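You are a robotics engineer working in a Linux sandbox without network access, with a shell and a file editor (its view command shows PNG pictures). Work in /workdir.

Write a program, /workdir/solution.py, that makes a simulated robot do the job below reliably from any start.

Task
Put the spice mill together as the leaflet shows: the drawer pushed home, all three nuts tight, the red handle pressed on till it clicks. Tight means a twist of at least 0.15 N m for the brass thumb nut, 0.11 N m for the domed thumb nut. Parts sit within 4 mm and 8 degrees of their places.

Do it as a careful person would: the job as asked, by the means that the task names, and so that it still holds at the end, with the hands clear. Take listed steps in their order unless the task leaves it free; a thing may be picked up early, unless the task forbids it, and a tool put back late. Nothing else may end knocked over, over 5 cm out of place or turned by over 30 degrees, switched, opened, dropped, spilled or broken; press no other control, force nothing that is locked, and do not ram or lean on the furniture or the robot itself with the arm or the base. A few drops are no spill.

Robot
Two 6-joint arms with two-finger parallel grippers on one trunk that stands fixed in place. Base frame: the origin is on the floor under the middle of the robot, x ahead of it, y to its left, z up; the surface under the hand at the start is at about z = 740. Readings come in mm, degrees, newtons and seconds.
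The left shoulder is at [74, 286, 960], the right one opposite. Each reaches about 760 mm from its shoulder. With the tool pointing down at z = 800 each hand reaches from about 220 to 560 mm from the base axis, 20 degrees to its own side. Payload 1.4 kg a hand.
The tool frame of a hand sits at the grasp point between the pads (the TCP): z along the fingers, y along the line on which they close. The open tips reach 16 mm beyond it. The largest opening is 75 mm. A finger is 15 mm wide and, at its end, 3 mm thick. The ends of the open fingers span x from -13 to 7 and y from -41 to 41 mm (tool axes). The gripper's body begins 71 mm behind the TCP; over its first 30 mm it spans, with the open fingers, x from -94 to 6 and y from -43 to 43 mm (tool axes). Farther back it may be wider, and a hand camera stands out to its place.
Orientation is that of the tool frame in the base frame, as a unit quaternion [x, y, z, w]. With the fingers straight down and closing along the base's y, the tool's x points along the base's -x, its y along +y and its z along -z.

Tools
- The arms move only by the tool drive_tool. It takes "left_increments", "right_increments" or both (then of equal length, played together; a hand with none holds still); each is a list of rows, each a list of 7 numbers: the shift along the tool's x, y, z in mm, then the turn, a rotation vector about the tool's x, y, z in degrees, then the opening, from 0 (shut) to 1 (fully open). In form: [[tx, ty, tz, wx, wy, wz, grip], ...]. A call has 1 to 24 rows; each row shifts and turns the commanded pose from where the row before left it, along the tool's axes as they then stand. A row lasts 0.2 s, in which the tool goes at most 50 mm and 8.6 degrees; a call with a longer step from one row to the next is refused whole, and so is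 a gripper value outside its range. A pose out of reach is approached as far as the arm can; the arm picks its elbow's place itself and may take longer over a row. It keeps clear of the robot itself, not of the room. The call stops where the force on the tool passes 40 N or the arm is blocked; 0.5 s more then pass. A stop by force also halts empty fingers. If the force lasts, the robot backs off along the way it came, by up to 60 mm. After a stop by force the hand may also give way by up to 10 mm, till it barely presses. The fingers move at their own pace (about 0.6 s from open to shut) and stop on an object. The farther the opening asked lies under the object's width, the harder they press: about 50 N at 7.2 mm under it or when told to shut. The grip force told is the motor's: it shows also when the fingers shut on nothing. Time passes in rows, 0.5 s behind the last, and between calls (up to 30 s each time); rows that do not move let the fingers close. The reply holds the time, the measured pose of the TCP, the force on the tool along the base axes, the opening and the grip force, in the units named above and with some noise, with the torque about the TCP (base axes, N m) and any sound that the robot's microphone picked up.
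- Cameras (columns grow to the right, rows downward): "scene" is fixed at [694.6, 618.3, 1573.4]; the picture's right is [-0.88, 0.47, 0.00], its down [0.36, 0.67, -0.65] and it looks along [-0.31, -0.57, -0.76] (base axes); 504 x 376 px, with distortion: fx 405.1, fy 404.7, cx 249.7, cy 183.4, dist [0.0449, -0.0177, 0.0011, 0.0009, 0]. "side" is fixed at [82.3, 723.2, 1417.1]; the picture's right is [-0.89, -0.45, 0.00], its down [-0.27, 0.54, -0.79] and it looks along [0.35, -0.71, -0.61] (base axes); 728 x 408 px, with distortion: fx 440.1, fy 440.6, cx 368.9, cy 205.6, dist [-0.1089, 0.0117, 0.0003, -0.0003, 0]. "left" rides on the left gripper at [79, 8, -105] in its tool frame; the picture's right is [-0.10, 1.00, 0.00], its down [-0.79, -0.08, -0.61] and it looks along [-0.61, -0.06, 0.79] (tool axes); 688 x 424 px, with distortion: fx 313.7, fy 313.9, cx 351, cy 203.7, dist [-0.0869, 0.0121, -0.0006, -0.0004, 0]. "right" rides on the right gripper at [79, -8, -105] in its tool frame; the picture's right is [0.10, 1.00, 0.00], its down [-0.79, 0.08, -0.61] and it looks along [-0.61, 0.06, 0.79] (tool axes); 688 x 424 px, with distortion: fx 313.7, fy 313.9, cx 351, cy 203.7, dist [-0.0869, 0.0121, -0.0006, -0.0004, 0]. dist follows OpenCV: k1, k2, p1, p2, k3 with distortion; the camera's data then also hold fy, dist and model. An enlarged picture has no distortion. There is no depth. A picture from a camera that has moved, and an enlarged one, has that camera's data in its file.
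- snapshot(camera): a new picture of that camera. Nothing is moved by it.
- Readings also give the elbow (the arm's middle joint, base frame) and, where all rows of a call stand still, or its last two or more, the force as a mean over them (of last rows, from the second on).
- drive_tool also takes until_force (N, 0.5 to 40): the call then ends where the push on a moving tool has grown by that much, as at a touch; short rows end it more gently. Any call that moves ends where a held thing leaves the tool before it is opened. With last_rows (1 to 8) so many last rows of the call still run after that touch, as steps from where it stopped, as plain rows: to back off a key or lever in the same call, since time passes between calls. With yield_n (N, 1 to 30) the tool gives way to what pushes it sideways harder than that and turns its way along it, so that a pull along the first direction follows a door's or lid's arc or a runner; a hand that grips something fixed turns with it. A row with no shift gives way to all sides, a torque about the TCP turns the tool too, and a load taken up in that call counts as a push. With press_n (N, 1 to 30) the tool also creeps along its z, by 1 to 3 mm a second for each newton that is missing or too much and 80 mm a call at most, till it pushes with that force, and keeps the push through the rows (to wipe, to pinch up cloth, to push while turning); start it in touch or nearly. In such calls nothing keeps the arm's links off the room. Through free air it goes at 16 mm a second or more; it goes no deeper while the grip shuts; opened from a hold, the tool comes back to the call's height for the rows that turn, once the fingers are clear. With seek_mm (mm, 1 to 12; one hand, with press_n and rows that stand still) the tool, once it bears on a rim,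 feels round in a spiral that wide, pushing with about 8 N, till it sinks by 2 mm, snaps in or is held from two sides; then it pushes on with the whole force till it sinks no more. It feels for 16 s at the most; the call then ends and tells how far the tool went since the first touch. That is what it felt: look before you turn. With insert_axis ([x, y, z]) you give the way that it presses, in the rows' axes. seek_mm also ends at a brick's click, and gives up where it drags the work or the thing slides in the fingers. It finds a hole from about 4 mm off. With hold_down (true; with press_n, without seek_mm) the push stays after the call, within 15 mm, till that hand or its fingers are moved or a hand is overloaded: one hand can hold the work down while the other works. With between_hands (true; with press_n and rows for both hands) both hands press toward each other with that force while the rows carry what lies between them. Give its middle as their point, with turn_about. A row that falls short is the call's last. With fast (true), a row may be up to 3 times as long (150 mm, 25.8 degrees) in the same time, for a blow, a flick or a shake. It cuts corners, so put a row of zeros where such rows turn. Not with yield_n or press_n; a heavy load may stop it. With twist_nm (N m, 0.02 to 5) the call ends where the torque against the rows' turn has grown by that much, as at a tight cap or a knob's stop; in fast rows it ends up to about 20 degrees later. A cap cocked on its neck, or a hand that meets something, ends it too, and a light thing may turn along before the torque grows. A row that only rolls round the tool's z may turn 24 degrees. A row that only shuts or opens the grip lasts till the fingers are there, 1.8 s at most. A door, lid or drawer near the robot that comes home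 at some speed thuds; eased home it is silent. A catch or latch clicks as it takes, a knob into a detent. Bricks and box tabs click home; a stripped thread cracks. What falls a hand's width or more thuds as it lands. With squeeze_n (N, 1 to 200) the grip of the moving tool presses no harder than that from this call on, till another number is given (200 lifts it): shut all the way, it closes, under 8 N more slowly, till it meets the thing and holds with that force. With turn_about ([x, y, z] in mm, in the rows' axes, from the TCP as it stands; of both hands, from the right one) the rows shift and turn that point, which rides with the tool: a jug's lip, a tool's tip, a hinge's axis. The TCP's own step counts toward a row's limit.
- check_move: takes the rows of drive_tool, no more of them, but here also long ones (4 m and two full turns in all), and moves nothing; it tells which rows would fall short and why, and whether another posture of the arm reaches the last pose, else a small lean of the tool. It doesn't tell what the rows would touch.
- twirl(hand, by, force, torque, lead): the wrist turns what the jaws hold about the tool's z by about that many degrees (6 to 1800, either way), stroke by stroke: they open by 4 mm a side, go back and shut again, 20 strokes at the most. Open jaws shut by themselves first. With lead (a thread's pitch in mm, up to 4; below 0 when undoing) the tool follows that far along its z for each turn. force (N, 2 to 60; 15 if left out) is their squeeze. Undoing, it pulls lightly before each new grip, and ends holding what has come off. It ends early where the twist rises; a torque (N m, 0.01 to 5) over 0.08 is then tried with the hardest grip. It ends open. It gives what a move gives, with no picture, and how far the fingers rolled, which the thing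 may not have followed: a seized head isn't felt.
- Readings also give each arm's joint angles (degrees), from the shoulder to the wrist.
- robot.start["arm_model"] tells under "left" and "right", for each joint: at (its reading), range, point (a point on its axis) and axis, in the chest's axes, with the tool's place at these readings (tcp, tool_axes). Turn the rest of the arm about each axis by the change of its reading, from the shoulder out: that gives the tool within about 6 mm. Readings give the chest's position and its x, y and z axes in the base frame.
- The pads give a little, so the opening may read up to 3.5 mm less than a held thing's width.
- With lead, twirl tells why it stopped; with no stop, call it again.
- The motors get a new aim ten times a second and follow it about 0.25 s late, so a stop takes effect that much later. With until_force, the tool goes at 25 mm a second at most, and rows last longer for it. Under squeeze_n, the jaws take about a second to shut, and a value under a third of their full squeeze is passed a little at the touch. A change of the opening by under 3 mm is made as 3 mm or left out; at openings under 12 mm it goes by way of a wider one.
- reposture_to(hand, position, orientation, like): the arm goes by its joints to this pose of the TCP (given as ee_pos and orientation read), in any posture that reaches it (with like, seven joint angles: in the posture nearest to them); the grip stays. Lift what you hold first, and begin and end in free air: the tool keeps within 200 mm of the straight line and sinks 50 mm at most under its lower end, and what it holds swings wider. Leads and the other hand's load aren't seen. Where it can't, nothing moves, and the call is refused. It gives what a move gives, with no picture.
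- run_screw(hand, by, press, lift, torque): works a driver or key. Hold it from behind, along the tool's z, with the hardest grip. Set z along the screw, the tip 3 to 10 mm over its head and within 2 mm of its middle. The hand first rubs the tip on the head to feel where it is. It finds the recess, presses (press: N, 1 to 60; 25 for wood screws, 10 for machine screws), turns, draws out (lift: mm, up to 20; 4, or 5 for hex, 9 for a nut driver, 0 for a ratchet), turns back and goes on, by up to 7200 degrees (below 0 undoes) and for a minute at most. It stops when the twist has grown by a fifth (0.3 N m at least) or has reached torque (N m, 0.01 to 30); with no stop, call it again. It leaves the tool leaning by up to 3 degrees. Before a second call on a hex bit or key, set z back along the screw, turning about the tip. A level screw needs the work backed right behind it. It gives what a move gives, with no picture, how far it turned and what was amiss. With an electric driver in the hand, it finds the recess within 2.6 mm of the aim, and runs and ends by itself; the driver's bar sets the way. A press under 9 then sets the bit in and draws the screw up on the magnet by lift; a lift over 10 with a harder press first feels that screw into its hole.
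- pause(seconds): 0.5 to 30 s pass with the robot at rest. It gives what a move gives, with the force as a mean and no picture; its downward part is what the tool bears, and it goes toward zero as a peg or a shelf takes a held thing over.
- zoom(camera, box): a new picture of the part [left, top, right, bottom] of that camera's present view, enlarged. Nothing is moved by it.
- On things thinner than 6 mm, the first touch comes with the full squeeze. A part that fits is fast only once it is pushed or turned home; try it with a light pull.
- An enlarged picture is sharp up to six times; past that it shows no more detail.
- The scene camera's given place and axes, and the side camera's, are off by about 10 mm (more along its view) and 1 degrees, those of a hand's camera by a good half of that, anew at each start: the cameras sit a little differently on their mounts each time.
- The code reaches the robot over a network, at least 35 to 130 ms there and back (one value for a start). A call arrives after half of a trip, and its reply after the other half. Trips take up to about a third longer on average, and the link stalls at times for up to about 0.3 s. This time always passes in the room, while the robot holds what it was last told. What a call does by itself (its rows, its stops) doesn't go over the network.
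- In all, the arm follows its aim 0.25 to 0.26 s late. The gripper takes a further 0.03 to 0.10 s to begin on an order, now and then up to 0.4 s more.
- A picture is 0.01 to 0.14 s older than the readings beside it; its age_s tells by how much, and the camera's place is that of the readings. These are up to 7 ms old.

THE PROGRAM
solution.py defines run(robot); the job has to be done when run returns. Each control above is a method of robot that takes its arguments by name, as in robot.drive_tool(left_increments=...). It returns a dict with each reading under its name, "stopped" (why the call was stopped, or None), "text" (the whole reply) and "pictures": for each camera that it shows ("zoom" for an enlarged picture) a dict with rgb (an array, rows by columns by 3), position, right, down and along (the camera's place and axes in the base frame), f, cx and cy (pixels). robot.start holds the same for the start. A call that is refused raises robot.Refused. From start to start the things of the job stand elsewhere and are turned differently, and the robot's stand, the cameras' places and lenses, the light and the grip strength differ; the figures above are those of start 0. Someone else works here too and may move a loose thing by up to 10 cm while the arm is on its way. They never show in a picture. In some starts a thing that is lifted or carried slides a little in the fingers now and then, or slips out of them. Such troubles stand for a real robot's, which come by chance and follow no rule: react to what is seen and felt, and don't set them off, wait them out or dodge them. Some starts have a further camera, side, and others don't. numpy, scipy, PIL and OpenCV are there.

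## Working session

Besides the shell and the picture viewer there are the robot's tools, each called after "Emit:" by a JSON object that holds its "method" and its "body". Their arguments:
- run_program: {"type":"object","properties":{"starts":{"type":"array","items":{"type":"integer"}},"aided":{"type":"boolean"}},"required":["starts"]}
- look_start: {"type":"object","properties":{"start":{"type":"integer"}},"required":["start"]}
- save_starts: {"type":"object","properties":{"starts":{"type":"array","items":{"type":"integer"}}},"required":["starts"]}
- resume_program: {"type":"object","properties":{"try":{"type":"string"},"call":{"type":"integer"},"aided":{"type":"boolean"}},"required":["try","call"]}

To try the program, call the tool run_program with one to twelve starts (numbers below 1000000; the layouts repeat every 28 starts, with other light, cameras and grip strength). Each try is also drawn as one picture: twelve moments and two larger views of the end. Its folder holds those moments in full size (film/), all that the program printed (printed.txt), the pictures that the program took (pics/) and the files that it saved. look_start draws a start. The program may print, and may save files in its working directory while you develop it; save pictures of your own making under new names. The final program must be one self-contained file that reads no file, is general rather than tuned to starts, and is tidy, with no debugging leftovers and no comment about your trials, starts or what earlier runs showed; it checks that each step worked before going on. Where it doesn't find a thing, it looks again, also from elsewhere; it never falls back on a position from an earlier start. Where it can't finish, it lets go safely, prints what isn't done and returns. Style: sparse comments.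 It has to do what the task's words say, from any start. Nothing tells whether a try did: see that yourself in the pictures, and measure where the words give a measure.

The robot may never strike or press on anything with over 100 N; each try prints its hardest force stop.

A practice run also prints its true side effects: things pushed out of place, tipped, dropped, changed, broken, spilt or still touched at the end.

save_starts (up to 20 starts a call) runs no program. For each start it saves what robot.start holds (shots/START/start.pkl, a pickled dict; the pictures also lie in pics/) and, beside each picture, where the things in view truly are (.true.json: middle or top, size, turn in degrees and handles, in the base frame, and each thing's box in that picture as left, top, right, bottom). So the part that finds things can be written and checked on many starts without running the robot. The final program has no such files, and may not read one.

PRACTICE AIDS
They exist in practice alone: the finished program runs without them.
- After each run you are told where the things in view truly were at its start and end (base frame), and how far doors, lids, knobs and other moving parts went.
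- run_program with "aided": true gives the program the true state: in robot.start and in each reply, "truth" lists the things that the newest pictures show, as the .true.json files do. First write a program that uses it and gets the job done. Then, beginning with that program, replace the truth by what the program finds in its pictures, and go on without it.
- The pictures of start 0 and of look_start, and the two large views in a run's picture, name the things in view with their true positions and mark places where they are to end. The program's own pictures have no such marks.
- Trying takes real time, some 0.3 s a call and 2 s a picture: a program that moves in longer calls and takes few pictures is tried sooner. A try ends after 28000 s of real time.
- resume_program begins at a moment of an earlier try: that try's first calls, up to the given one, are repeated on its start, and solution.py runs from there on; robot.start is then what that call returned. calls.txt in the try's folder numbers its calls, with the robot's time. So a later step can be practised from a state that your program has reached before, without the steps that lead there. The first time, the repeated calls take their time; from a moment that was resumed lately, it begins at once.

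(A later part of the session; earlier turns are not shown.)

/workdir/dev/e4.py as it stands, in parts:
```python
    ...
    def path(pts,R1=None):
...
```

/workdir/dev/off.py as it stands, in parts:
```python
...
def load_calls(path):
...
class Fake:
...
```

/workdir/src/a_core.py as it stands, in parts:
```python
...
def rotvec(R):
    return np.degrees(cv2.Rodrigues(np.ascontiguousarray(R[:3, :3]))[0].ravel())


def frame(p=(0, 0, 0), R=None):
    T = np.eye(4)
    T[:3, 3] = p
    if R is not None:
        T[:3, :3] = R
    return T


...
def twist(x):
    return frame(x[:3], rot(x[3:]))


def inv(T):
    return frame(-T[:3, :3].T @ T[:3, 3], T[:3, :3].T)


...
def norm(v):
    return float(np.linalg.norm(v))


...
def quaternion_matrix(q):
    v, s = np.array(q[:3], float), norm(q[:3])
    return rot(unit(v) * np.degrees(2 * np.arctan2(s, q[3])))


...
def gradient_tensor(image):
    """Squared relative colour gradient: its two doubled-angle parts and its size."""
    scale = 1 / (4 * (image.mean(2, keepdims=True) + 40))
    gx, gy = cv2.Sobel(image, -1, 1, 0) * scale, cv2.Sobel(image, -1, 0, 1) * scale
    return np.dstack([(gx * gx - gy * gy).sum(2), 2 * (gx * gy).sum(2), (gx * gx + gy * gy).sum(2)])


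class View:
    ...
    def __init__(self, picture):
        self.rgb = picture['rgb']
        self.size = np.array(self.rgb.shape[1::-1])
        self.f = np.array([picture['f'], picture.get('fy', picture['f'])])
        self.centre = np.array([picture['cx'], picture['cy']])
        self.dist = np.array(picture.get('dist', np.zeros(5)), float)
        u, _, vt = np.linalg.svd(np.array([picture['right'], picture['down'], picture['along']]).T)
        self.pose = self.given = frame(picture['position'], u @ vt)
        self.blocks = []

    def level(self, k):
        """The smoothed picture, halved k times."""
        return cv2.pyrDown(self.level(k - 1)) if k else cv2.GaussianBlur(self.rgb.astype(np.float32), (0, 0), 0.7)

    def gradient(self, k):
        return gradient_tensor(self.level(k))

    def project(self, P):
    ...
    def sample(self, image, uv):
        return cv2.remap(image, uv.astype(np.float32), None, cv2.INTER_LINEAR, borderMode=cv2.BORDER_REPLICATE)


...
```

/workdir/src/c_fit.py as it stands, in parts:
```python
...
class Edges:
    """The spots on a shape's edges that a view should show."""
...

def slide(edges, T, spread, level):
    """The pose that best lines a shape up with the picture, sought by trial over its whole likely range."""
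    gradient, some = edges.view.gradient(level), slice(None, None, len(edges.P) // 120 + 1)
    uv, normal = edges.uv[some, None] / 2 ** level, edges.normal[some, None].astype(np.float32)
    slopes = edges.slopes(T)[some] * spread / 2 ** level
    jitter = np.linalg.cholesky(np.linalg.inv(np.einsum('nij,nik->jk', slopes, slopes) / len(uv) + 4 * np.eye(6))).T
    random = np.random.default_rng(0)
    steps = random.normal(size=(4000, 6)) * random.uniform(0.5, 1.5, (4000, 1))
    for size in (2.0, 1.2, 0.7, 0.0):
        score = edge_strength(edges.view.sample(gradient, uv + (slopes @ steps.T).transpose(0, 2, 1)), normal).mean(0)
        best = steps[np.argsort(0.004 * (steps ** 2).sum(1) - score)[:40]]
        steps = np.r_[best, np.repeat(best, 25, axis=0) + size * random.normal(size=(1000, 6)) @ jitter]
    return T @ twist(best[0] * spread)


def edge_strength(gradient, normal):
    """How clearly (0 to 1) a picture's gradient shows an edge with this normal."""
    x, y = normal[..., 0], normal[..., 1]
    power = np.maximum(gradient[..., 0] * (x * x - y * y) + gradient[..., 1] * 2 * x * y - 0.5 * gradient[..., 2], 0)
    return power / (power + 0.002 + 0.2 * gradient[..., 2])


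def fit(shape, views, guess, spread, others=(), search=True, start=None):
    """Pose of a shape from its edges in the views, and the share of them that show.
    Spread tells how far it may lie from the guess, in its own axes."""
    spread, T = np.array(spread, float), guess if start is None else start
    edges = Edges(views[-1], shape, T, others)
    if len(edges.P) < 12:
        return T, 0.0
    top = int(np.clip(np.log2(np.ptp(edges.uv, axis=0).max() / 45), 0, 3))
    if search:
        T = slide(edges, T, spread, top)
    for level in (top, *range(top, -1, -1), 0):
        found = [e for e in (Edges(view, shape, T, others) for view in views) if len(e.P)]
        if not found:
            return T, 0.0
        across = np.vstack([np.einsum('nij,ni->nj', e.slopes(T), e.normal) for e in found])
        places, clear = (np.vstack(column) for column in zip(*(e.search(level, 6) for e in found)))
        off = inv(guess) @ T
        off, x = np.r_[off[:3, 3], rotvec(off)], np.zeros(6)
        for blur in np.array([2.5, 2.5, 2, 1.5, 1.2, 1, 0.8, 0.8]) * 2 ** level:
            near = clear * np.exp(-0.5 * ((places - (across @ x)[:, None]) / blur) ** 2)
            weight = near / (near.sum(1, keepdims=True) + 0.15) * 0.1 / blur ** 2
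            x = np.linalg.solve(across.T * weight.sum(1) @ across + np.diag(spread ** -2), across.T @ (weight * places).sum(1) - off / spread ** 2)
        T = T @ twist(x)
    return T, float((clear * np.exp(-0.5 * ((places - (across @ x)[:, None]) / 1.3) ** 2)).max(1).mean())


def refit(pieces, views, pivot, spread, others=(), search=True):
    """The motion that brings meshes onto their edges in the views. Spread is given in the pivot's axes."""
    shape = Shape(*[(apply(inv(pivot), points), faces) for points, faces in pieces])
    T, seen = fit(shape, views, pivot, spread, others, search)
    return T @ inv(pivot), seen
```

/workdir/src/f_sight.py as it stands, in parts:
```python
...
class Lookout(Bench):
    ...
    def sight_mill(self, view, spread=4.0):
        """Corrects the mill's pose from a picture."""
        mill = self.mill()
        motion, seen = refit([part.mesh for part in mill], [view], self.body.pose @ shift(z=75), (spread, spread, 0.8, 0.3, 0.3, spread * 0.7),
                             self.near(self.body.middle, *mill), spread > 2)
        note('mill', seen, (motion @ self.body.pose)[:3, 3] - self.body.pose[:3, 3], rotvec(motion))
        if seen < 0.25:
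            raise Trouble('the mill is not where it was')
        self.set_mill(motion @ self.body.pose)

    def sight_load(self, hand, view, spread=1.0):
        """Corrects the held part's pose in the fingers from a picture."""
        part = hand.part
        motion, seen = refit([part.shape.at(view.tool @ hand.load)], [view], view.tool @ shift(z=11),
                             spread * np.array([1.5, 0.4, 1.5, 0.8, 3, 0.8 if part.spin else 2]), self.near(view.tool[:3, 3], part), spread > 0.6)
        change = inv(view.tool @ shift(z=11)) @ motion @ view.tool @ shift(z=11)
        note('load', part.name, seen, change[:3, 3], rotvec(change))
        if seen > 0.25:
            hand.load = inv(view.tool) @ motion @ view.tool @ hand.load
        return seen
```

Emit:
{"method": "run_program", "body": {"starts": [1,3,8], "aided": true}}

```text
start 1: the program ran to its end; ended at 287 s after 142 calls; force stops 0; side effects: none; picture: runs/010_start1/film.png
truly, at the start (base frame, mm): wooden mill body middle [573.0, -106.0, 790.0], turned -94.0 degrees; mill drawer middle [420.0, -442.0, 771.0], turned -24.0 degrees; ring burr middle [512.0, 47.0, 764.0], turned -117.0 degrees; burr spindle middle [642.0, 88.0, 814.0], turned -89.0 degrees; iron hopper middle [554.0, 312.0, 775.0], turned 74.0 degrees; washer middle [431.0, 170.0, 759.0], turned -89.0 degrees; washer middle [430.0, 230.0, 759.0], turned -89.0 degrees; white spacer middle [629.0, -307.0, 756.0], turned -85.0 degrees; brass setting wheel middle [440.0, -185.0, 744.0], turned -118.0 degrees; iron crank middle [564.0, -357.0, 771.0], turned -90.0 degrees; brass thumb nut middle [596.0, 108.0, 760.0], turned -84.0 degrees; brass thumb nut middle [473.0, 128.0, 760.0], turned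 96.0 degrees; domed thumb nut middle [376.0, -210.0, 751.0], turned 1.0 degrees; red crank handle middle [408.0, -327.0, 763.0], turned 44.0 degrees; green parts board middle [539.0, -405.0, 749.0], turned -90.0 degrees; cream parts board middle [541.0, 191.0, 760.0], turned -89.0 degrees
truly, at the end (base frame, mm): wooden mill body middle [431.0, -159.0, 790.0], turned -92.0 degrees; mill drawer middle [404.0, -159.0, 773.0], turned -92.0 degrees; ring burr middle [430.0, -158.0, 814.0], turned -136.0 degrees; burr spindle middle [431.0, -159.0, 854.0], turned -122.0 degrees; iron hopper middle [554.0, 313.0, 775.0], turned 74.0 degrees; washer middle [431.0, 170.0, 759.0], turned -89.0 degrees; washer middle [430.0, 230.0, 759.0], turned -89.0 degrees; white spacer middle [629.0, -307.0, 756.0], turned -85.0 degrees; brass setting wheel middle [375.0, 22.0, 744.0], turned -88.0 degrees; iron crank middle [564.0, -357.0, 771.0], turned -90.0 degrees; brass thumb nut middle [596.0, 108.0, 760.0], turned -84.0 degrees; brass thumb nut middle [473.0, 128.0, 760.0], turned 96.0 degrees; domed thumb nut middle [479.0, -332.0, 761.0], turned -28.0 degrees; red crank handle middle [408.0, -327.0, 763.0], turned 45.0 degrees; green parts board middle [539.0, -405.0, 749.0], turned -90.0 degrees; cream parts board middle [540.0, 191.0, 760.0], turned -89.0 degrees

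start 3: the program ran to its end; ended at 171 s after 77 calls; force stops 0; side effects: none; picture: runs/010_start3/film.png
truly, at the start (base frame, mm): wooden mill body middle [484.0, -110.0, 790.0], turned -90.0 degrees; mill drawer middle [319.0, -308.0, 771.0], turned 171.0 degrees; ring burr middle [416.0, 18.0, 759.0], turned -74.0 degrees; burr spindle middle [539.0, 80.0, 814.0], turned -90.0 degrees; iron hopper middle [574.0, 237.0, 775.0], turned 35.0 degrees; washer middle [329.0, 165.0, 759.0], turned -90.0 degrees; washer middle [329.0, 225.0, 759.0], turned -90.0 degrees; white spacer middle [333.0, -150.0, 746.0], turned -54.0 degrees; brass setting wheel middle [440.0, -618.0, 744.0], turned -27.0 degrees; iron crank middle [466.0, -341.0, 771.0], turned -91.0 degrees; brass thumb nut middle [341.0, -43.0, 750.0], turned 28.0 degrees; brass thumb nut middle [410.0, 143.0, 760.0], turned 104.0 degrees; domed thumb nut middle [559.0, -377.0, 761.0], turned -23.0 degrees; red crank handle middle [515.0, -401.0, 763.0], turned 92.0 degrees; green parts board middle [440.0, -388.0, 749.0], turned -91.0 degrees; cream parts board middle [439.0, 185.0, 760.0], turned -90.0 degrees
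truly, at the end (base frame, mm): wooden mill body middle [538.0, -105.0, 790.0], turned -82.0 degrees; mill drawer middle [453.0, -115.0, 770.0], turned -84.0 degrees; ring burr middle [433.0, -492.0, 764.0], turned 162.0 degrees; burr spindle middle [539.0, 80.0, 814.0], turned -90.0 degrees; iron hopper middle [574.0, 237.0, 775.0], turned 35.0 degrees; washer middle [329.0, 165.0, 759.0], turned -90.0 degrees; washer middle [329.0, 225.0, 759.0], turned -90.0 degrees; white spacer middle [402.0, -386.0, 756.0], turned -105.0 degrees; brass setting wheel middle [440.0, -618.0, 744.0], turned -27.0 degrees; iron crank middle [466.0, -341.0, 771.0], turned -91.0 degrees; brass thumb nut middle [311.0, -463.0, 760.0], turned -45.0 degrees; brass thumb nut middle [410.0, 143.0, 760.0], turned 104.0 degrees; domed thumb nut middle [559.0, -377.0, 761.0], turned -23.0 degrees; red crank handle middle [515.0, -400.0, 763.0], turned 92.0 degrees; green parts board middle [440.0, -388.0, 749.0], turned -91.0 degrees; cream parts board middle [439.0, 185.0, 760.0], turned -90.0 degrees

start 8: the program ran to its end; ended at 67 s after 30 calls; force stops 0; side effects: none; picture: runs/010_start8/film.png
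truly, at the start (base frame, mm): wooden mill body middle [423.0, -34.0, 790.0], turned -89.0 degrees; mill drawer middle [251.0, -484.0, 771.0], turned 89.0 degrees; ring burr middle [388.0, 98.0, 764.0], turned -104.0 degrees; burr spindle middle [497.0, 137.0, 814.0], turned -89.0 degrees; iron hopper middle [408.0, 364.0, 775.0], turned 168.0 degrees; washer middle [285.0, 219.0, 759.0], turned -89.0 degrees; washer middle [284.0, 279.0, 759.0], turned -89.0 degrees; white spacer middle [294.0, -165.0, 746.0], turned 98.0 degrees; brass setting wheel middle [213.0, -167.0, 744.0], turned 144.0 degrees; iron crank middle [414.0, -307.0, 771.0], turned -90.0 degrees; brass thumb nut middle [258.0, -77.0, 750.0], turned 84.0 degrees; brass thumb nut middle [534.0, 206.0, 760.0], turned 146.0 degrees; domed thumb nut middle [475.0, -247.0, 761.0], turned -28.0 degrees; red crank handle middle [428.0, -188.0, 753.0], turned 171.0 degrees; cream parts board middle [395.0, 240.0, 760.0], turned -89.0 degrees; green parts board middle [389.0, -355.0, 749.0], turned -90.0 degrees
truly, at the end (base frame, mm): wooden mill body middle [423.0, -34.0, 790.0], turned -89.0 degrees; mill drawer middle [251.0, -484.0, 771.0], turned 89.0 degrees; ring burr middle [388.0, 98.0, 764.0], turned -104.0 degrees; burr spindle middle [497.0, 137.0, 814.0], turned -89.0 degrees; iron hopper middle [408.0, 364.0, 775.0], turned 168.0 degrees; washer middle [285.0, 219.0, 759.0], turned -89.0 degrees; washer middle [284.0, 279.0, 759.0], turned -89.0 degrees; white spacer middle [371.0, -144.0, 746.0], turned 99.0 degrees; brass setting wheel middle [322.0, -255.0, 754.0], turned 120.0 degrees; iron crank middle [414.0, -307.0, 771.0], turned -90.0 degrees; brass thumb nut middle [321.0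, -358.0, 760.0], turned 15.0 degrees; brass thumb nut middle [534.0, 206.0, 760.0], turned 146.0 degrees; domed thumb nut middle [475.0, -247.0, 761.0], turned -28.0 degrees; red crank handle middle [428.0, -188.0, 753.0], turned 171.0 degrees; green parts board middle [389.0, -355.0, 749.0], turned -90.0 degrees; cream parts board middle [395.0, 240.0, 760.0], turned -89.0 degrees
```

```bash
cd /workdir; cut -c1-190 runs/010_start1/out.txt; echo; tail -n 22 runs/010_start3/out.txt | cut -c1-250; echo; tail -n 9 runs/010_start8/out.txt | cut -c1-200
```

```text
[0 0s] place [ 410.03 -168.75  740.  ] [ 562.05 -118.67  740.  ]
[0 0s] in the way {'wheel': np.float64(0.6), 'domed nut': np.float64(0.5)}
[0 0s] route domed nut right 0 0.55 0.59 False [ 460.03 -343.75  750.  ] 1.0
[2 10s] inspect domed nut 0.55 [-0.63  0.75  0.65] [ 0.15 -0.12 -0.  ]
[7 19s] pick domed nut right 0 off [ 1.58 -0.18  1.3 ] [ 1.32 -0.06  0.98] width 20.5 [-0.3  1.   0.2]
[10 23s] load domed nut 0.53 [-0.37 -0.03 -0.26] [-0.24 -0.17  0.02]
[12 26s] put down domed nut right 0 [1.58 0.81 0.62] [0.9 0.2 3.2]
[14 29s] in the way {'wheel': np.float64(0.6)}
[14 29s] route wheel right 10 0.58 0.6 False [370.03  16.25 740.  ] 1.0
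[16 35s] inspect wheel 0.88 [-0.32  1.15  0.15] [-0.09  0.04  0.  ]
[21 45s] pick wheel right 10 off [ 0.99 -0.29  0.33] [ 0.97 -1.09  0.6 ] width 32.1 [-0.3 -0.1 -0.6]
[24 49s] load wheel 0.85 [ 0.19 -0.01 -0.09] [-0.05  0.21  0.01]
[26 52s] put down wheel right 10 [-0.69 -0.07 -0.5 ] [-0.3 -0.2  3.5]
[28 55s] in the way {}
[28 55s] === state cleared
[28 55s] route drawer right 0 0.88 0.7 False [ 338.72 -115.67  740.  ] 1.0
[30 72s] inspect drawer 0.72 [-0.95 -0.73  1.35] [-0.37 -0.08 -0.31]
[35 81s] pick drawer right 0 off [-0.3   0.08  2.43] [-0.09  0.32  2.43] width 4.3 [-0.3 -0.7  0.2]
[38 88s] load drawer 0.69 [-1.44 -0.03 -0.44] [-0.23 -0.36 -0.06]
[40 91s] put down drawer right 0 [ 0.99 -0.76  0.57] [0.2 0.  0.4]
[42 94s] route drawer right 0 0.9 1.03 True [ 462.36 -108.58  752.8 ] 1.0
[44 98s] inspect drawer 0.71 [-0.39  0.01  0.15] [-0.06  0.22  0.11]
[49 107s] pick drawer right 0 off [-0.4   0.42  0.55] [-0.53  0.38  0.45] width 12.4 [-0.2 -1.1  0.1]
[52 111s] load drawer 0.63 [ 0.62  0.04 -0.78] [0.13 0.46 0.09]
[52 111s] mill 0.75 [ 0.21 -0.43  1.03] [-0.1   0.14  0.47]
[55 119s] before [-116.27   -0.11    4.8 ]
[56 119s] load drawer 0.61 [-0.18 -0.04  0.12] [-0.09 -0.01  0.07]
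[56 119s] mill 0.74 [ 0.42 -0.76  0.32] [-0.02 -0.02 -0.06]
[57 122s] before [-115.74    0.09    5.54]
[58 126s] slid [-41.65  -0.78   2.53] [-2.4 -1.9 -1.7]
[59 127s] slid [-40.51  -0.07   1.59] [ 0.   0.1 -0.1]
[64 134s] push -15 [-13.37   0.82  11.53] [-2.2 -0.8  0. ] None .1, -0.0, 960.0]
chest axes: [[1.0, 0.0, 0.0], [0.0, 1.0, 0.0], [0.0, 0.0, 1.0]]
[65 136s] push -5 [-3.93  1.16 11.58] [-3.7 -2.   0.3] None .1, -0.0, 960.0]
chest axes: [[1.0, 0.0, 0.0], [0.0, 1.0, 0.0], [0.0, 0.0, 1.0]]
[66 137s] push 0 [ 1.07  0.44 12.25] [-1.8 -1.3  0.3] None .1, -0.0, 960.0]
chest axes: [[1.0, 0.0, 0.0], [0.0, 1.0, 0.0], [0.0, 0.0, 1.0]]
[67 138s] push 3 [ 2.3   0.57 12.24] [-2.3 -0.4  0.8] None .1, -0.0, 960.0]
chest axes: [[1.0, 0.0, 0.0], [0.0, 1.0, 0.0], [0.0, 0.0, 1.0]]
[68 139s] push 6 [ 2.55  0.35 12.28] [-1.4 -0.1  0.6] None .1, -0.0, 960.0]
chest axes: [[1.0, 0.0, 0.0], [0.0, 1.0, 0.0], [0.0, 0.0, 1.0]]
[72 143s] mill 0.71 [ 0.29  0.03 -0.82] [-0.04 -0.19 -0.11]
[72 143s] verify drawer 0.66 [ 0.09 -0.68  0.18] [ 0.56 -0.06 -0.05]
[72 143s] === state drawer
[74 148s] mill 0.66 [ 1.59 -0.57  0.53] [-0.05 -0.06 -0.15]
[79 158s] pick body right 26 off [ 0.51 -1.1   3.14] [ 1.61 -1.11  2.26] width 51.6 [0.3 0.2 0.6]
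[80 162s] dragged None [8.04 0.98 2.3 ] [3.4 0.  0.5]
[83 166s] mill 0.72 [ 0.41 -0.4   0.96] [-0.21 -0.13  1.3 ]
[83 166s] === state drawn
[83 166s] route ring burr right 26 0.99 2.09 True [ 418.34 -167.95  799.76] 1.0
[85 171s] inspect ring burr 0.79 [-1.23  0.33 -0.62] [-0.1   0.16 -0.  ]
[90 180s] pick ring burr right 26 off [ 0.77  0.35 -0.21] [ 0.88 -0.04 -0.33] width 47.8 [0.1 0.5 0.2]
[93 185s] load ring burr 0.87 [-0.54  0.01  0.01] [ 0.16 -0.17 -0.08]
[93 185s] mill 0.63 [ 0.39 -0.39  0.59] [ 0.1  -0.11 -0.13]
[97 192s] load ring burr 0.86 [-0.12  0.01  0.05] [ 0.03 -0.09 -0.01]
[97 192s] mill 0.74 [-0.62  0.99 -0.01] [ 0.11 -0.18  0.18]
[97 192s] above [ 1.01 -0.59 19.77]
[100 198s] load ring burr 0.88 [ 0.03  0.01 -0.03] [ 0.02  0.02 -0.01]
[100 198s] mill 0.77 [-0.04 -0.19  0.17] [-0.06 -0.03  0.05]
[100 198s] above [-0.03  0.22 19.28]
[101 200s] sink 9 [ 1.38  0.81 13.55] [-1.7 -1.2  2. ]
[102 205s] wiggle 1.5 [0.56 0.63 8.35] [ 0.3  0.5 -2.2]
[104 208s] sink 0 [ 1.24 -0.14  1.08] [ 0.4  0.6 -1.3]
[107 211s] mill 0.72 [0.1  0.08 0.03] [-0.16  0.4   0.13]
[107 211s] verify ring burr 0.78 [-0.42 -0.11  0.42] [-0.02  0.11  0.12]
[107 211s] === state ring
[107 211s] route spindle left 42 1.62 1.52 True [ 418.24 -167.48  793.74] 1.0
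[110 219s] inspect spindle 0.85 [-0.85 -0.17 -0.23] [ 0.12 -0.08  0.  ]
[115 228s] pick spindle left 42 off [-0.22 -0.16 -0.62] [-0.64 -0.04 -0.39] width 7.0 [-0.5  0.7 -0.4]
[118 234s] load spindle 0.65 [-0.71  0.02 -0.15] [-0.33  0.55  0.24]
[118 234s] mill 0.82 [ 0.39  2.39 -0.3 ] [ 0.16  0.15 -0.02]
[123 244s] load spindle 0.65 [-0.09 -0.04 -0.02] [ 0.02  0.02 -0.05]
[123 244s] mill 0.86 [-0.33 -0.14 -0.29] [ 0.12  0.17 -0.1 ]
[123 244s] above [-1.18  0.47 36.93]
[127 252s] load spindle 0.66 [ 0.01 -0.    0.04] [ 0.02 -0.12 -0.04]
[127 252s] mill 0.87 [-0.11 -0.28 -0.  ] [ 0.06  0.05 -0.02]
[127 252s] above [ 0.22  0.74 36.98]
[131 260s] load spindle 0.61 [-0.02 -0.02 -0.  ] [ 0.03  0.12 -0.05]
[131 260s] mill 0.87 [ 0.57  0.71 -0.27] [0.05 0.04 0.02]
[131 260s] above [-0.55 -0.57 39.14]
[132 263s] sink 28 [ 0.16 -0.66 28.87] [ 0.2 -0.1 -0.8]
[133 265s] sink 12 [ 0.57 -1.45 13.97] [-0.5  0.4 -0.4]
[134 270s] wiggle 1.5 [-0.82 -0.3   6.77] [-0.8  0.5 -1.4]
[136 273s] sink 0 [ 0.52 -1.56  2.3 ] [-0.1  0.3  1.4]
[137 278s] wiggle 1.5 [ 0.36 -1.5   2.12] [-0.7  1.4  0.9]
[138 283s] wiggle 3.0 [ 0.49 -1.08 -0.39] [ 0.3  1.  -1.5]
[142 286s] mill 0.76 [ 0.31 -0.5  -0.2 ] [-0.01 -0.15 -0.  ]
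[142 286s] verify spindle 0.69 [ 0.16 -0.08  0.05] [-0.27 -0.33 -0.09]
[142 286s] === state spindle

[72 166s] push 3 [-5.64 -4.64  8.09] [-3.1 -0.9  1.6] None 2, 959.8]
chest axes: [[1.0, 0.0, 0.0001], [0.0, 1.0, 0.0], [-0.0001, 0.0, 1.0]]
[73 167s] push 6 [-1.76 -5.06  8.12] [-4.6 -0.8  0.6] None 2, 959.8]
chest axes: [[1.0, 0.0, 0.0001], [0.0, 1.0, 0.0], [-0.0001, 0.0, 1.0]]
[77 171s] mill 0.24 [-2.42  2.79  0.07] [0.04 0.09 1.56]
[77 171s] Traceback (most recent call last):
  File "solution.py", line 1401, in run
    B.slide_drawer();dump(B,'drawer')
    ~~~~~~~~~~~~~~^^
  File "solution.py", line 1250, in slide_drawer
    self.push_drawer()
    ~~~~~~~~~~~~~~~~^^
  File "solution.py", line 1271, in push_drawer
    self.verify(hand, drawer)
    ~~~~~~~~~~~^^^^^^^^^^^^^^
  File "solution.py", line 1297, in verify
    self.sight_mill(view)
    ~~~~~~~~~~~~~~~^^^^^^
  File "solution.py", line 1041, in sight_mill
    raise Trouble('the mill is not where it was')
<run_path>.Trouble: the mill is not where it was


    if self.pick(part, take, lift):
       ~~~~~~~~~^^^^^^^^^^^^^^^^^^
  File "solution.py", line 1076, in pick
    self.inspect(hand, part)
    ~~~~~~~~~~~~^^^^^^^^^^^^
  File "solution.py", line 1031, in inspect
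    raise Trouble('the %s is not where it was' % part.name)
<run_path>.Trouble: the spacer is not where it was
```

```bash
cd /workdir; grep -v "chest axes" runs/010_start3/out.txt | sed -n '/state cleared/,/Traceback/p' | cut -c1-120; cat > dm.py <<'E'
import sys,glob,os,numpy as np,cv2
# dm.py run lo hi [cols]: debug pictures and plain ones between two calls
r,lo,hi=sys.argv[1],int(sys.argv[2]),int(sys.argv[3]);cols=int(sys.argv[4]) if len(sys.argv)>4 else 3
D={}
for f in sorted(glob.glob(f'runs/{r}/pics/*.png')): D[int(os.path.basename(f).split('_')[0])]=[f]
for f in sorted(glob.glob(f'runs/{r}/d*.jpg')):
    k=int(os.path.basename(f)[1:5]);D[k]=[x for x in D.get(k,[]) if x.endswith('jpg')]+[f]
fs=[f for k in sorted(D) if lo<=k<=hi for f in D[k]]
w=1500//cols;h=w*424//688
ims=[cv2.resize(cv2.imread(f),(w,h),interpolation=cv2.INTER_AREA) for f in fs]
while len(ims)%cols: ims.append(ims[0]*0)
cv2.imwrite('/tmp/a.png',np.vstack([np.hstack(ims[k:k+cols]) for k in range(0,len(ims),cols)]))
E
python3 dm.py 010_start3 45 80
```

```text
[47 118s] === state cleared
[47 118s] route drawer right 0 0.85 1.0 True [ 388.67 -111.29  752.8 ] 1.0
[49 120s] inspect drawer 0.58 [ 5.07 -0.03  1.29] [0.2  0.22 0.31]
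[54 130s] pick drawer right 0 off [1.09 0.95 1.26] [1.11 0.44 0.97] width 12.2 [-0.9  0.2  0.2]
[55 132s] tight way -2.92 [np.float64(25.0), np.float64(16.799999999999955)]
[57 137s] load drawer 0.58 [ 3.68 -0.24  0.74] [0.03 0.17 0.49]
[57 137s] mill 0.65 [0.44 1.2  1.05] [0.06 0.13 0.29]
[60 145s] before [-116.72   -1.46    4.14]
[61 145s] load drawer 0.58 [ 0.05 -0.05 -0.  ] [-0.06 -0.04 -0.08]
[61 145s] mill 0.64 [ 0.38 -1.24  0.18] [-0.08  0.02 -0.22]
[62 148s] before [-115.27    0.4     5.  ]
[63 152s] slid [-52.72  -3.89   5.26] [-3.  -0.5 -0.4]
[64 154s] slid [-38.25  -1.01   0.79] [-5.3 -0.8  5. ]
[69 161s] push -15 [-24.78   1.29   7.51] [-1.4  0.1  1.3] None .2, -0.2, 959.8]
[70 163s] push -5 [-21.32  -2.62   7.45] [-2.7 -0.3  1.6] None 2, 959.8]
[71 165s] push 0 [-7.43 -5.04  8.1 ] [-3.6 -0.9  0.5] None 2, 959.8]
[72 166s] push 3 [-5.64 -4.64  8.09] [-3.1 -0.9  1.6] None 2, 959.8]
[73 167s] push 6 [-1.76 -5.06  8.12] [-4.6 -0.8  0.6] None 2, 959.8]
[77 171s] mill 0.24 [-2.42  2.79  0.07] [0.04 0.09 1.56]
[77 171s] Traceback (most recent call last):
```

View /tmp/a.png

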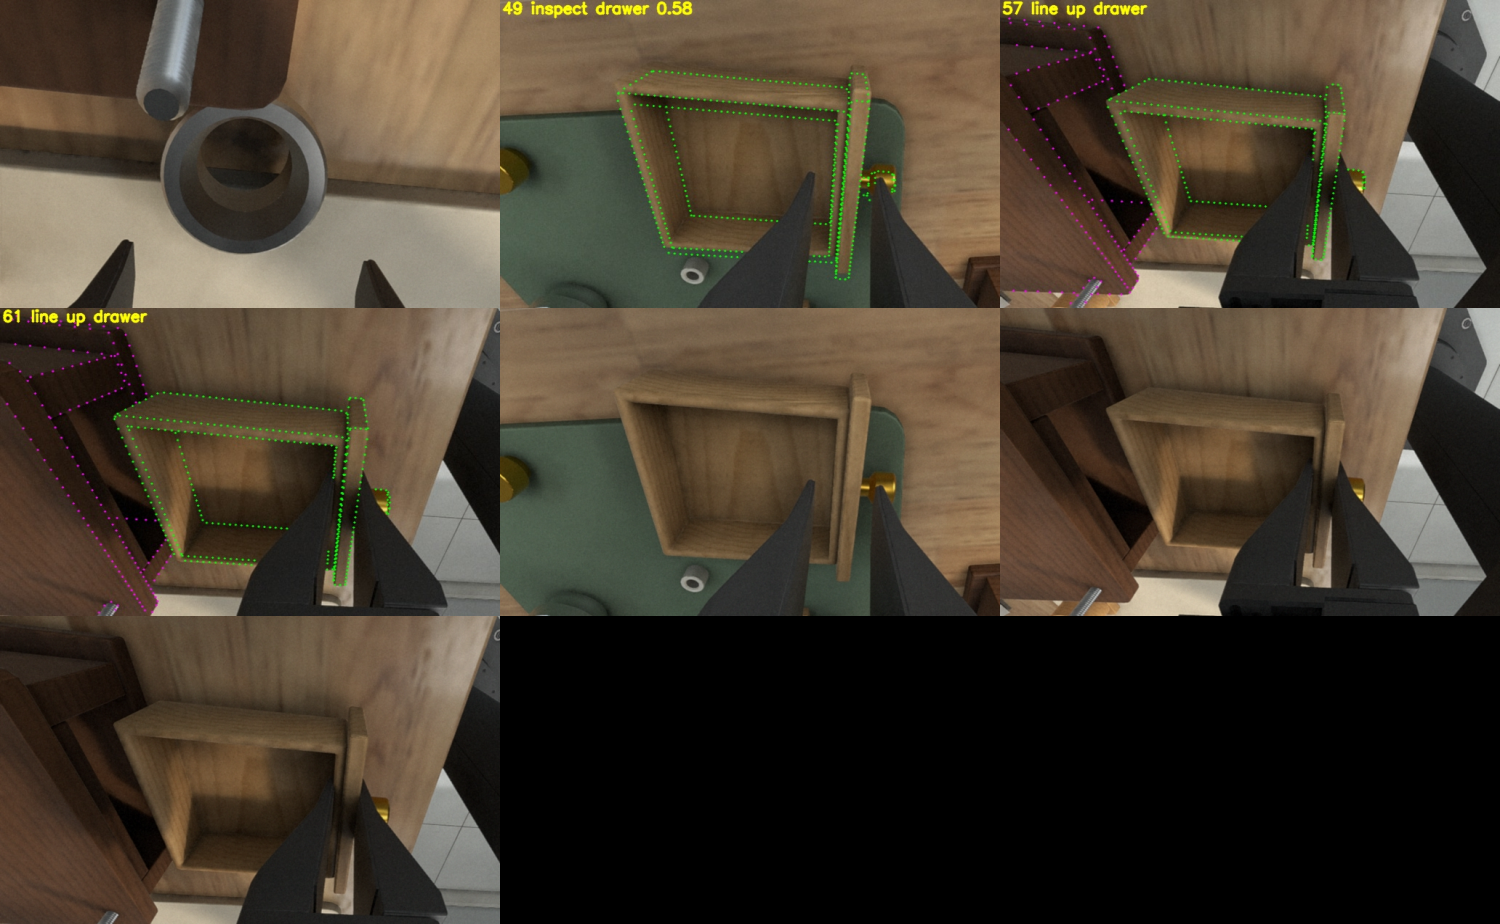

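```bash
cd /workdir; head -12 runs/010_start3/calls.txt | cut -c1-150; tail -3 runs/010_start3/calls.txt | cut -c1-150; ls runs/010_start3/pics | tail -4; cat > dev/replay.py <<'E'
# replays a run's own solution.py on its record and collects its fit problems
from off import *
import numpy as np
def problems(run):
    path='/workdir/runs/'+run;cache='/tmp/prob_%s.pkl'%run
    g={'__name__':'x'};exec(open(path+'/solution.py').read(),g);P=[];F=Fake(path)
    g['Recorder']=lambda r:r;g['DEBUG']=g['dump']=lambda *a:None
    last=[None]
    def note(*a):
        if P and P[-1].get('tag') is None: P[-1]['tag']=a[:2]
    g['note']=note
    old=g['refit']
    def refit(pieces,views,pivot,spread,others=(),search=True,**k):
        r=old(pieces,views,pivot,spread,others,search,**k);P.append(dict(args=(pieces,views,pivot,spread,others,search),res=r,call=F.calls));return r
    g['refit']=refit
    try: g['run'](F)
    except SystemExit as e: print(e)
    return P
E
cat > dev/f1.py <<'E'
from v import *
from replay import problems
for run in sys.argv[1:]:
  for p in problems(run):
    pieces,views,pivot,spread,others,search=p['args']
    if not search: continue
    t=time.time();m,s=refit(*p['args']);d=inv(pivot)@m@inv(p['res'][0])@pivot
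    print(p['call'],p.get('tag'),'%.2f -> %.2f'%(p['res'][1],s),d[:3,3],'%.2fs'%(time.time()-t)) if norm(d[:3,3])>.3 or s<.5 else print('%.1f'%(time.time()-t),end=' ')
E
python3 - <<'E'
s=open('/workdir/src/c_fit.py').read()
a=s.index("def slide(");b=s.index("def edge_strength")
s=s[:a]+'''def slide(edges, T, spread, level, count):
    """Different poses that line a shape up with the picture, sought by trial over its whole likely range."""
    gradient, some = edges.view.gradient(level), slice(None, None, len(edges.P) // 120 + 1)
    uv, normal = edges.uv[some, None] / 2 ** level, edges.normal[some, None].astype(np.float32)
    slopes = edges.slopes(T)[some] * spread / 2 ** level
    metric = np.einsum('nij,nik->jk', slopes, slopes) / len(uv)
    jitter = np.linalg.cholesky(np.linalg.inv(metric + 4 * np.eye(6))).T
    random = np.random.default_rng(0)
    steps = random.normal(size=(4000, 6)) * random.uniform(0.3, 1.5, (4000, 1))
    for size in (2.0, 1.2, 0.7, 0.0):
        score = edge_strength(edges.view.sample(gradient, uv + (slopes @ steps.T).transpose(0, 2, 1)), normal).mean(0)
        ranked, best = steps[np.argsort(0.004 * (steps ** 2).sum(1) - score)], []
        while len(ranked) and len(best) < (40 if size else count):
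            best.append(ranked[0])
            ranked = ranked[((ranked - ranked[0]) @ metric * (ranked - ranked[0])).sum(1) > (1 if size else 4)]
        steps = np.r_[best, np.repeat(best, 25, axis=0) + size * random.normal(size=(25 * len(best), 6)) @ jitter]
    return [T @ twist(step * spread) for step in best]


'''+s[b:]
a=s.index("def fit(");b=s.index("def refit")
s=s[:a]+'''def snap(shape, views, guess, T, spread, others, levels):
    """Draws a shape onto the nearest edges. Returns its pose and the share of its edges that show there."""
    for level in levels:
        found = [e for e in (Edges(view, shape, T, others) for view in views) if len(e.P)]
        if not found:
            return T, 0.0
        across = np.vstack([np.einsum('nij,ni->nj', e.slopes(T), e.normal) for e in found])
        places, clear = (np.vstack(column) for column in zip(*(e.search(level, 6) for e in found)))
        off = inv(guess) @ T
        off, x = np.r_[off[:3, 3], rotvec(off)], np.zeros(6)
        for blur in np.array([2.5, 2.5, 2, 1.5, 1.2, 1, 0.8, 0.8]) * 2 ** level:
            near = clear * np.exp(-0.5 * ((places - (across @ x)[:, None]) / blur) ** 2)
            weight = near / (near.sum(1, keepdims=True) + 0.15) * 0.1 / blur ** 2
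            x = np.linalg.solve(across.T * weight.sum(1) @ across + np.diag(spread ** -2), across.T @ (weight * places).sum(1) - off / spread ** 2)
        T = T @ twist(x)
    return T, float((clear * np.exp(-0.5 * ((places - (across @ x)[:, None]) / 1.3) ** 2)).max(1).mean())


def fit(shape, views, guess, spread, others=(), tries=3):
    """Pose of a shape from its edges in the views, and the share of them that show.
    Spread tells how far it may lie from the guess, in its own axes."""
    spread, edges = np.array(spread, float), Edges(views[-1], shape, guess, others)
    if len(edges.P) < 12:
        return guess, 0.0
    top = int(np.clip(np.log2(np.ptp(edges.uv, axis=0).max() / 45), 0, 2))
    starts = [guess] + (slide(edges, guess, spread, top, tries) if tries else [])
    T = max((snap(shape, views, guess, T, spread, others, (top, max(top - 1, 0))) for T in starts), key=lambda found: found[1])[0]
    return snap(shape, views, guess, T, spread, others, (0, 0))


'''+s[b:]
s=s.replace("def refit(pieces, views, pivot, spread, others=(), search=True):","def refit(pieces, views, pivot, spread, others=(), tries=3):").replace("fit(shape, views, pivot, spread, others, search)","fit(shape, views, pivot, spread, others, tries)")
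open('/workdir/src/c_fit.py','w').write(s)
s=open('/workdir/src/a_core.py').read()
s=s.replace('''        self.blocks = []

    def level(self, k):
        """The smoothed picture, halved k times."""
        return cv2.pyrDown(self.level(k - 1)) if k else cv2.GaussianBlur(self.rgb.astype(np.float32), (0, 0), 0.7)

    def gradient(self, k):
        return gradient_tensor(self.level(k))
''','''        self.blocks, self.levels, self.gradients = [], {}, {}

    def level(self, k):
        """The smoothed picture, halved k times."""
        if k not in self.levels:
            self.levels[k] = cv2.pyrDown(self.level(k - 1)) if k else cv2.GaussianBlur(self.rgb.astype(np.float32), (0, 0), 0.7)
        return self.levels[k]

    def gradient(self, k):
        if k not in self.gradients:
            self.gradients[k] = gradient_tensor(self.level(k))
        return self.gradients[k]
''')
open('/workdir/src/a_core.py','w').write(s)
s=open('/workdir/src/f_sight.py').read()
s=s.replace("*mill), spread > 2)","*mill), 3 * (spread > 2))").replace("part), spread > 0.6)","part), 3 * (spread > 0.6))")
open('/workdir/src/f_sight.py','w').write(s)
E
cd dev; sed -i 's/m,s=refit(\*p\[.args.\])/m,s=refit(*p["args"][:5])/' f1.py; export OMP_NUM_THREADS=1; python3 f1.py 010_start3 010_start1 010_start8 | cut -c1-200
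```

```text
1 12.1 s drive_tool
2 14.4 s drive_tool
3 14.6 s zoom
4 15.9 s drive_tool
5 17.4 s drive_tool
6 20.1 s drive_tool
7 22.7 s drive_tool
8 23.9 s drive_tool
9 25.8 s drive_tool
10 29.9 s drive_tool
11 30.1 s zoom
12 31.7 s drive_tool
75 169.3 s drive_tool
76 170.7 s drive_tool
77 170.8 s zoom
086_right.json
086_right.png
097_zoom.json
097_zoom.png
0.2 0.2 0.2 0.2 32 None 0.23 -> 0.23 [0.01 0.03 0.04] 0.18s
32 None 0.16 -> 0.16 [ 0.26 -0.4  -0.06] 0.19s
32 None 0.15 -> 0.14 [0.54 1.3  0.34] 0.17s
32 None 0.17 -> 0.15 [0.35 2.05 0.12] 0.17s
32 None 0.22 -> 0.23 [-0.05  0.03  0.  ] 0.17s
32 None 0.33 -> 0.33 [-0.01  0.    0.01] 0.17s
32 None 0.14 -> 0.18 [-3.22  2.55 -0.14] 0.18s
32 None 0.16 -> 0.16 [ 0.   -0.03  0.01] 0.17s
32 None 0.16 -> 0.17 [ 0.37 -0.1  -0.23] 0.17s
32 None 0.15 -> 0.19 [-0.76 -0.22 -0.38] 0.17s
32 None 0.29 -> 0.29 [ 0.1  -0.13 -0.23] 0.18s
32 None 0.28 -> 0.29 [-0.15 -0.05 -0.02] 0.18s
32 None 0.16 -> 0.17 [0.18 1.31 0.22] 0.18s
0.2 0.2 0.2 0.2 49 ('inspect', 'drawer') 0.58 -> 0.64 [-4.35  0.68 -0.08] 0.18s
0.2 0.2 77 ('mill', 0.2354218963448385) 0.24 -> 0.25 [-0.69 -4.21  0.  ] 0.17s
0.1 0.2 0.1 0.1 0.2 0.2 0.2 0.2 0.2 0.2 0.2 0.2 0.2 0.3 0.3 0.2 0.3 0.2 0.2 0.2 0.2 0.3 0.2 0.1 0.2 0.1 0.2 30 ('inspect', 'spacer') 0.01 -> 0.01 [-0.04  0.05 -0.01] 0.15s
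```

```bash
cd /workdir; python3 - <<'E'
s=open('dm.py').read()
s=s.replace("for f in sorted(glob.glob(f'runs/{r}/pics/*.png')): D[int(os.path.basename(f).split('_')[0])]=[f]","""sys.path.insert(0,'dev');from off import load_calls
import pickle
base=int(open(f'runs/{r}/out.txt').readline()[1:].split()[0])
for k,(n,a,x) in enumerate(load_calls('runs/'+r)):
    if k and x.get('pictures'): D[k+base]=[p['file'] for p in x['pictures'].values()]""")
open('dm.py','w').write(s)
E
cat > dev/acc.py <<'E'
from v import *
C=load_calls('/workdir/runs/'+sys.argv[1]);rd=lambda r,n:frame(r[n+'_ee_pos'],quaternion_matrix(r[n+'_orientation']))
T={n:rd(C[0][2],n) for n in('left','right')}
for k,(name,a,r) in enumerate(C):
    for n in T:
        if n+'_increments' in a:
            for row in a[n+'_increments']: T[n]=T[n]@twist(row[:6])
            if int(sys.argv[2])<=k<=int(sys.argv[3]): print(k,n[0],len(a[n+'_increments']),(rd(r,n)-T[n])[:3,3].round(1),rotvec(rd(r,n)@inv(T[n])).round(1),r[n+'_contact_force'],r['stopped'] or '')
E
cd dev; python3 acc.py 010_start3 44 77; python3 - <<'E'
from off import *
C=load_calls('/workdir/runs/010_start3');print(C[64][2]['text'])
E
```

```text
44 r 4 [-1.  -0.1 -1.2] [-0.2  0.  -0.1] [2.8, -0.6, -2.6] 
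45 r 5 [0.3 0.1 4.9] [-0.3 -0.3  0. ] [0.2, 0.7, 1.3] 
46 r 2 [-0.   0.1  3.5] [-0.3 -0.1  0. ] [-0.2, -0.1, 0.7] 
47 r 5 [-1.5  0.7 -2.8] [ 0.1  0.3 -0.1] [-1.5, 1.2, -0.5] 
48 r 9 [ 0.9 -1.   0.4] [ 0.  -0.  -0.1] [1.2, -1.1, 0.5] 
50 r 3 [1.  0.  3.1] [ 0.  -0.4  0. ] [-1.3, -0.5, 0.2] 
51 r 4 [0.8 0.3 1.4] [ 0.  -0.4  0. ] [-0.1, 0.2, -0.3] 
52 r 10 [ 0.1  0.6 -0.2] [ 0.1 -0.1  0. ] [-0.1, 0.0, 0.2] 
53 r 10 [-0.9  1.5 -0.5] [-0.   0.   0.1] [0.1, 0.3, -0.6] 
54 r 2 [-1.   1.  -0.2] [-0.   0.2  0.1] [-0.9, 0.2, 0.2] 
55 r 6 [-1.3  1.  -3.2] [-0.   0.3  0.1] [0.2, 0.8, -1.7] 
56 r 18 [-2.5  0.9 -0.1] [ 0.3  0.2 -0. ] [0.1, -0.5, -0.6] 
58 r 10 [-1.3  1.5 -0.5] [0.1 0.1 0.2] [0.4, -0.5, -0.6] 
59 r 10 [-2.8  0.4 -1.2] [0.  0.4 0.2] [0.0, 0.2, -0.3] 
60 r 10 [-2.8 -0.7 -1.8] [-0.   0.7 -0. ] [1.0, 1.4, -0.8] 
62 r 10 [-2.1  0.1 -1.6] [-0.1  0.3  0.1] [0.6, -0.3, -0.6] 
63 r 15 [-15.3  -3.1   0.9] [-1.1  3.   0.3] [-3.0, -0.5, -0.4] 
64 r 7 [-15.7  -3.7   2.7] [-1.9  3.3  0.4] [-5.3, -0.8, 5.0] 
65 r 2 [-4.4 -0.5  1.5] [-0.3  1.   0.3] [0.3, 0.1, 0.4] 
66 r 7 [-1.9  0.  -2.4] [-0.1  0.1  0.1] [-1.8, -1.1, -0.5] 
68 r 5 [2.1 2.6 4.6] [ 0.2 -0.4  0.2] [-0.9, -1.9, 1.2] 
69 r 5 [-7.8  3.9  2.4] [0.7 1.1 0.1] [-1.4, 0.1, 1.3] 
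70 r 4 [-14.5   0.    2.6] [-0.1  2.5 -0.2] [-2.7, -0.3, 1.6] 
71 r 6 [-22.   -5.1   0.1] [-1.3  4.5 -0.7] [-3.6, -0.9, 0.5] 
72 r 2 [-23.2  -4.7  -0. ] [-1.4  4.6 -0.9] [-3.1, -0.9, 1.6] 
73 r 2 [-22.3  -5.1  -0.1] [-1.3  4.5 -0.7] [-4.6, -0.8, 0.6] 
74 r 2 [-3.4 -1.  -3.2] [-0.1  1.  -0.5] [0.8, 0.9, -1.3] 
75 r 4 [-0.8  2.  -2.3] [ 0.3  0.5 -0.2] [0.0, 0.8, 0.3] 
76 r 2 [1.2 2.1 0.4] [0.1 0.1 0. ] [0.3, 0.9, 0.2] 
time: 154.3
left_ee_pos: [246.6, 436.9, 988.4]
left_orientation: [-0.201, 0.979, -0.01, -0.02]
left_contact_force: [-0.8, -0.2, -1.1]
left_ft_torque: [0.0, 0.03, 0.0]
left_grip_width: 60.9
left_finger_force: 0.0
left_joint angles: [-34.3, 2.9, 0.0, 100.2, 79.5, 89.8, -11.1]
left_elbow: [87.1, 319.0, 1224.2]
right_ee_pos: [380.7, -131.4, 791.5]
right_orientation: [-0.703, 0.711, 0.013, -0.015]
right_contact_force: [-5.3, -0.8, 5.0]
right_ft_torque: [-0.07, -0.25, 0.14]
right_grip_width: 12.2
right_finger_force: 51.7
right_joint angles: [33.0, 37.8, 0.0, 98.9, 45.3, 88.9, -56.4]
right_elbow: [212.0, -201.0, 1169.1]
right joints allow a turn about the tool's z of: [180.0, -60.0]
chest position: [-0.3, -0.2, 959.8]
chest axes: [[1.0, 0.0, 0.0001], [0.0, 1.0, 0.0], [-0.0001, 0.0, 1.0]]
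```

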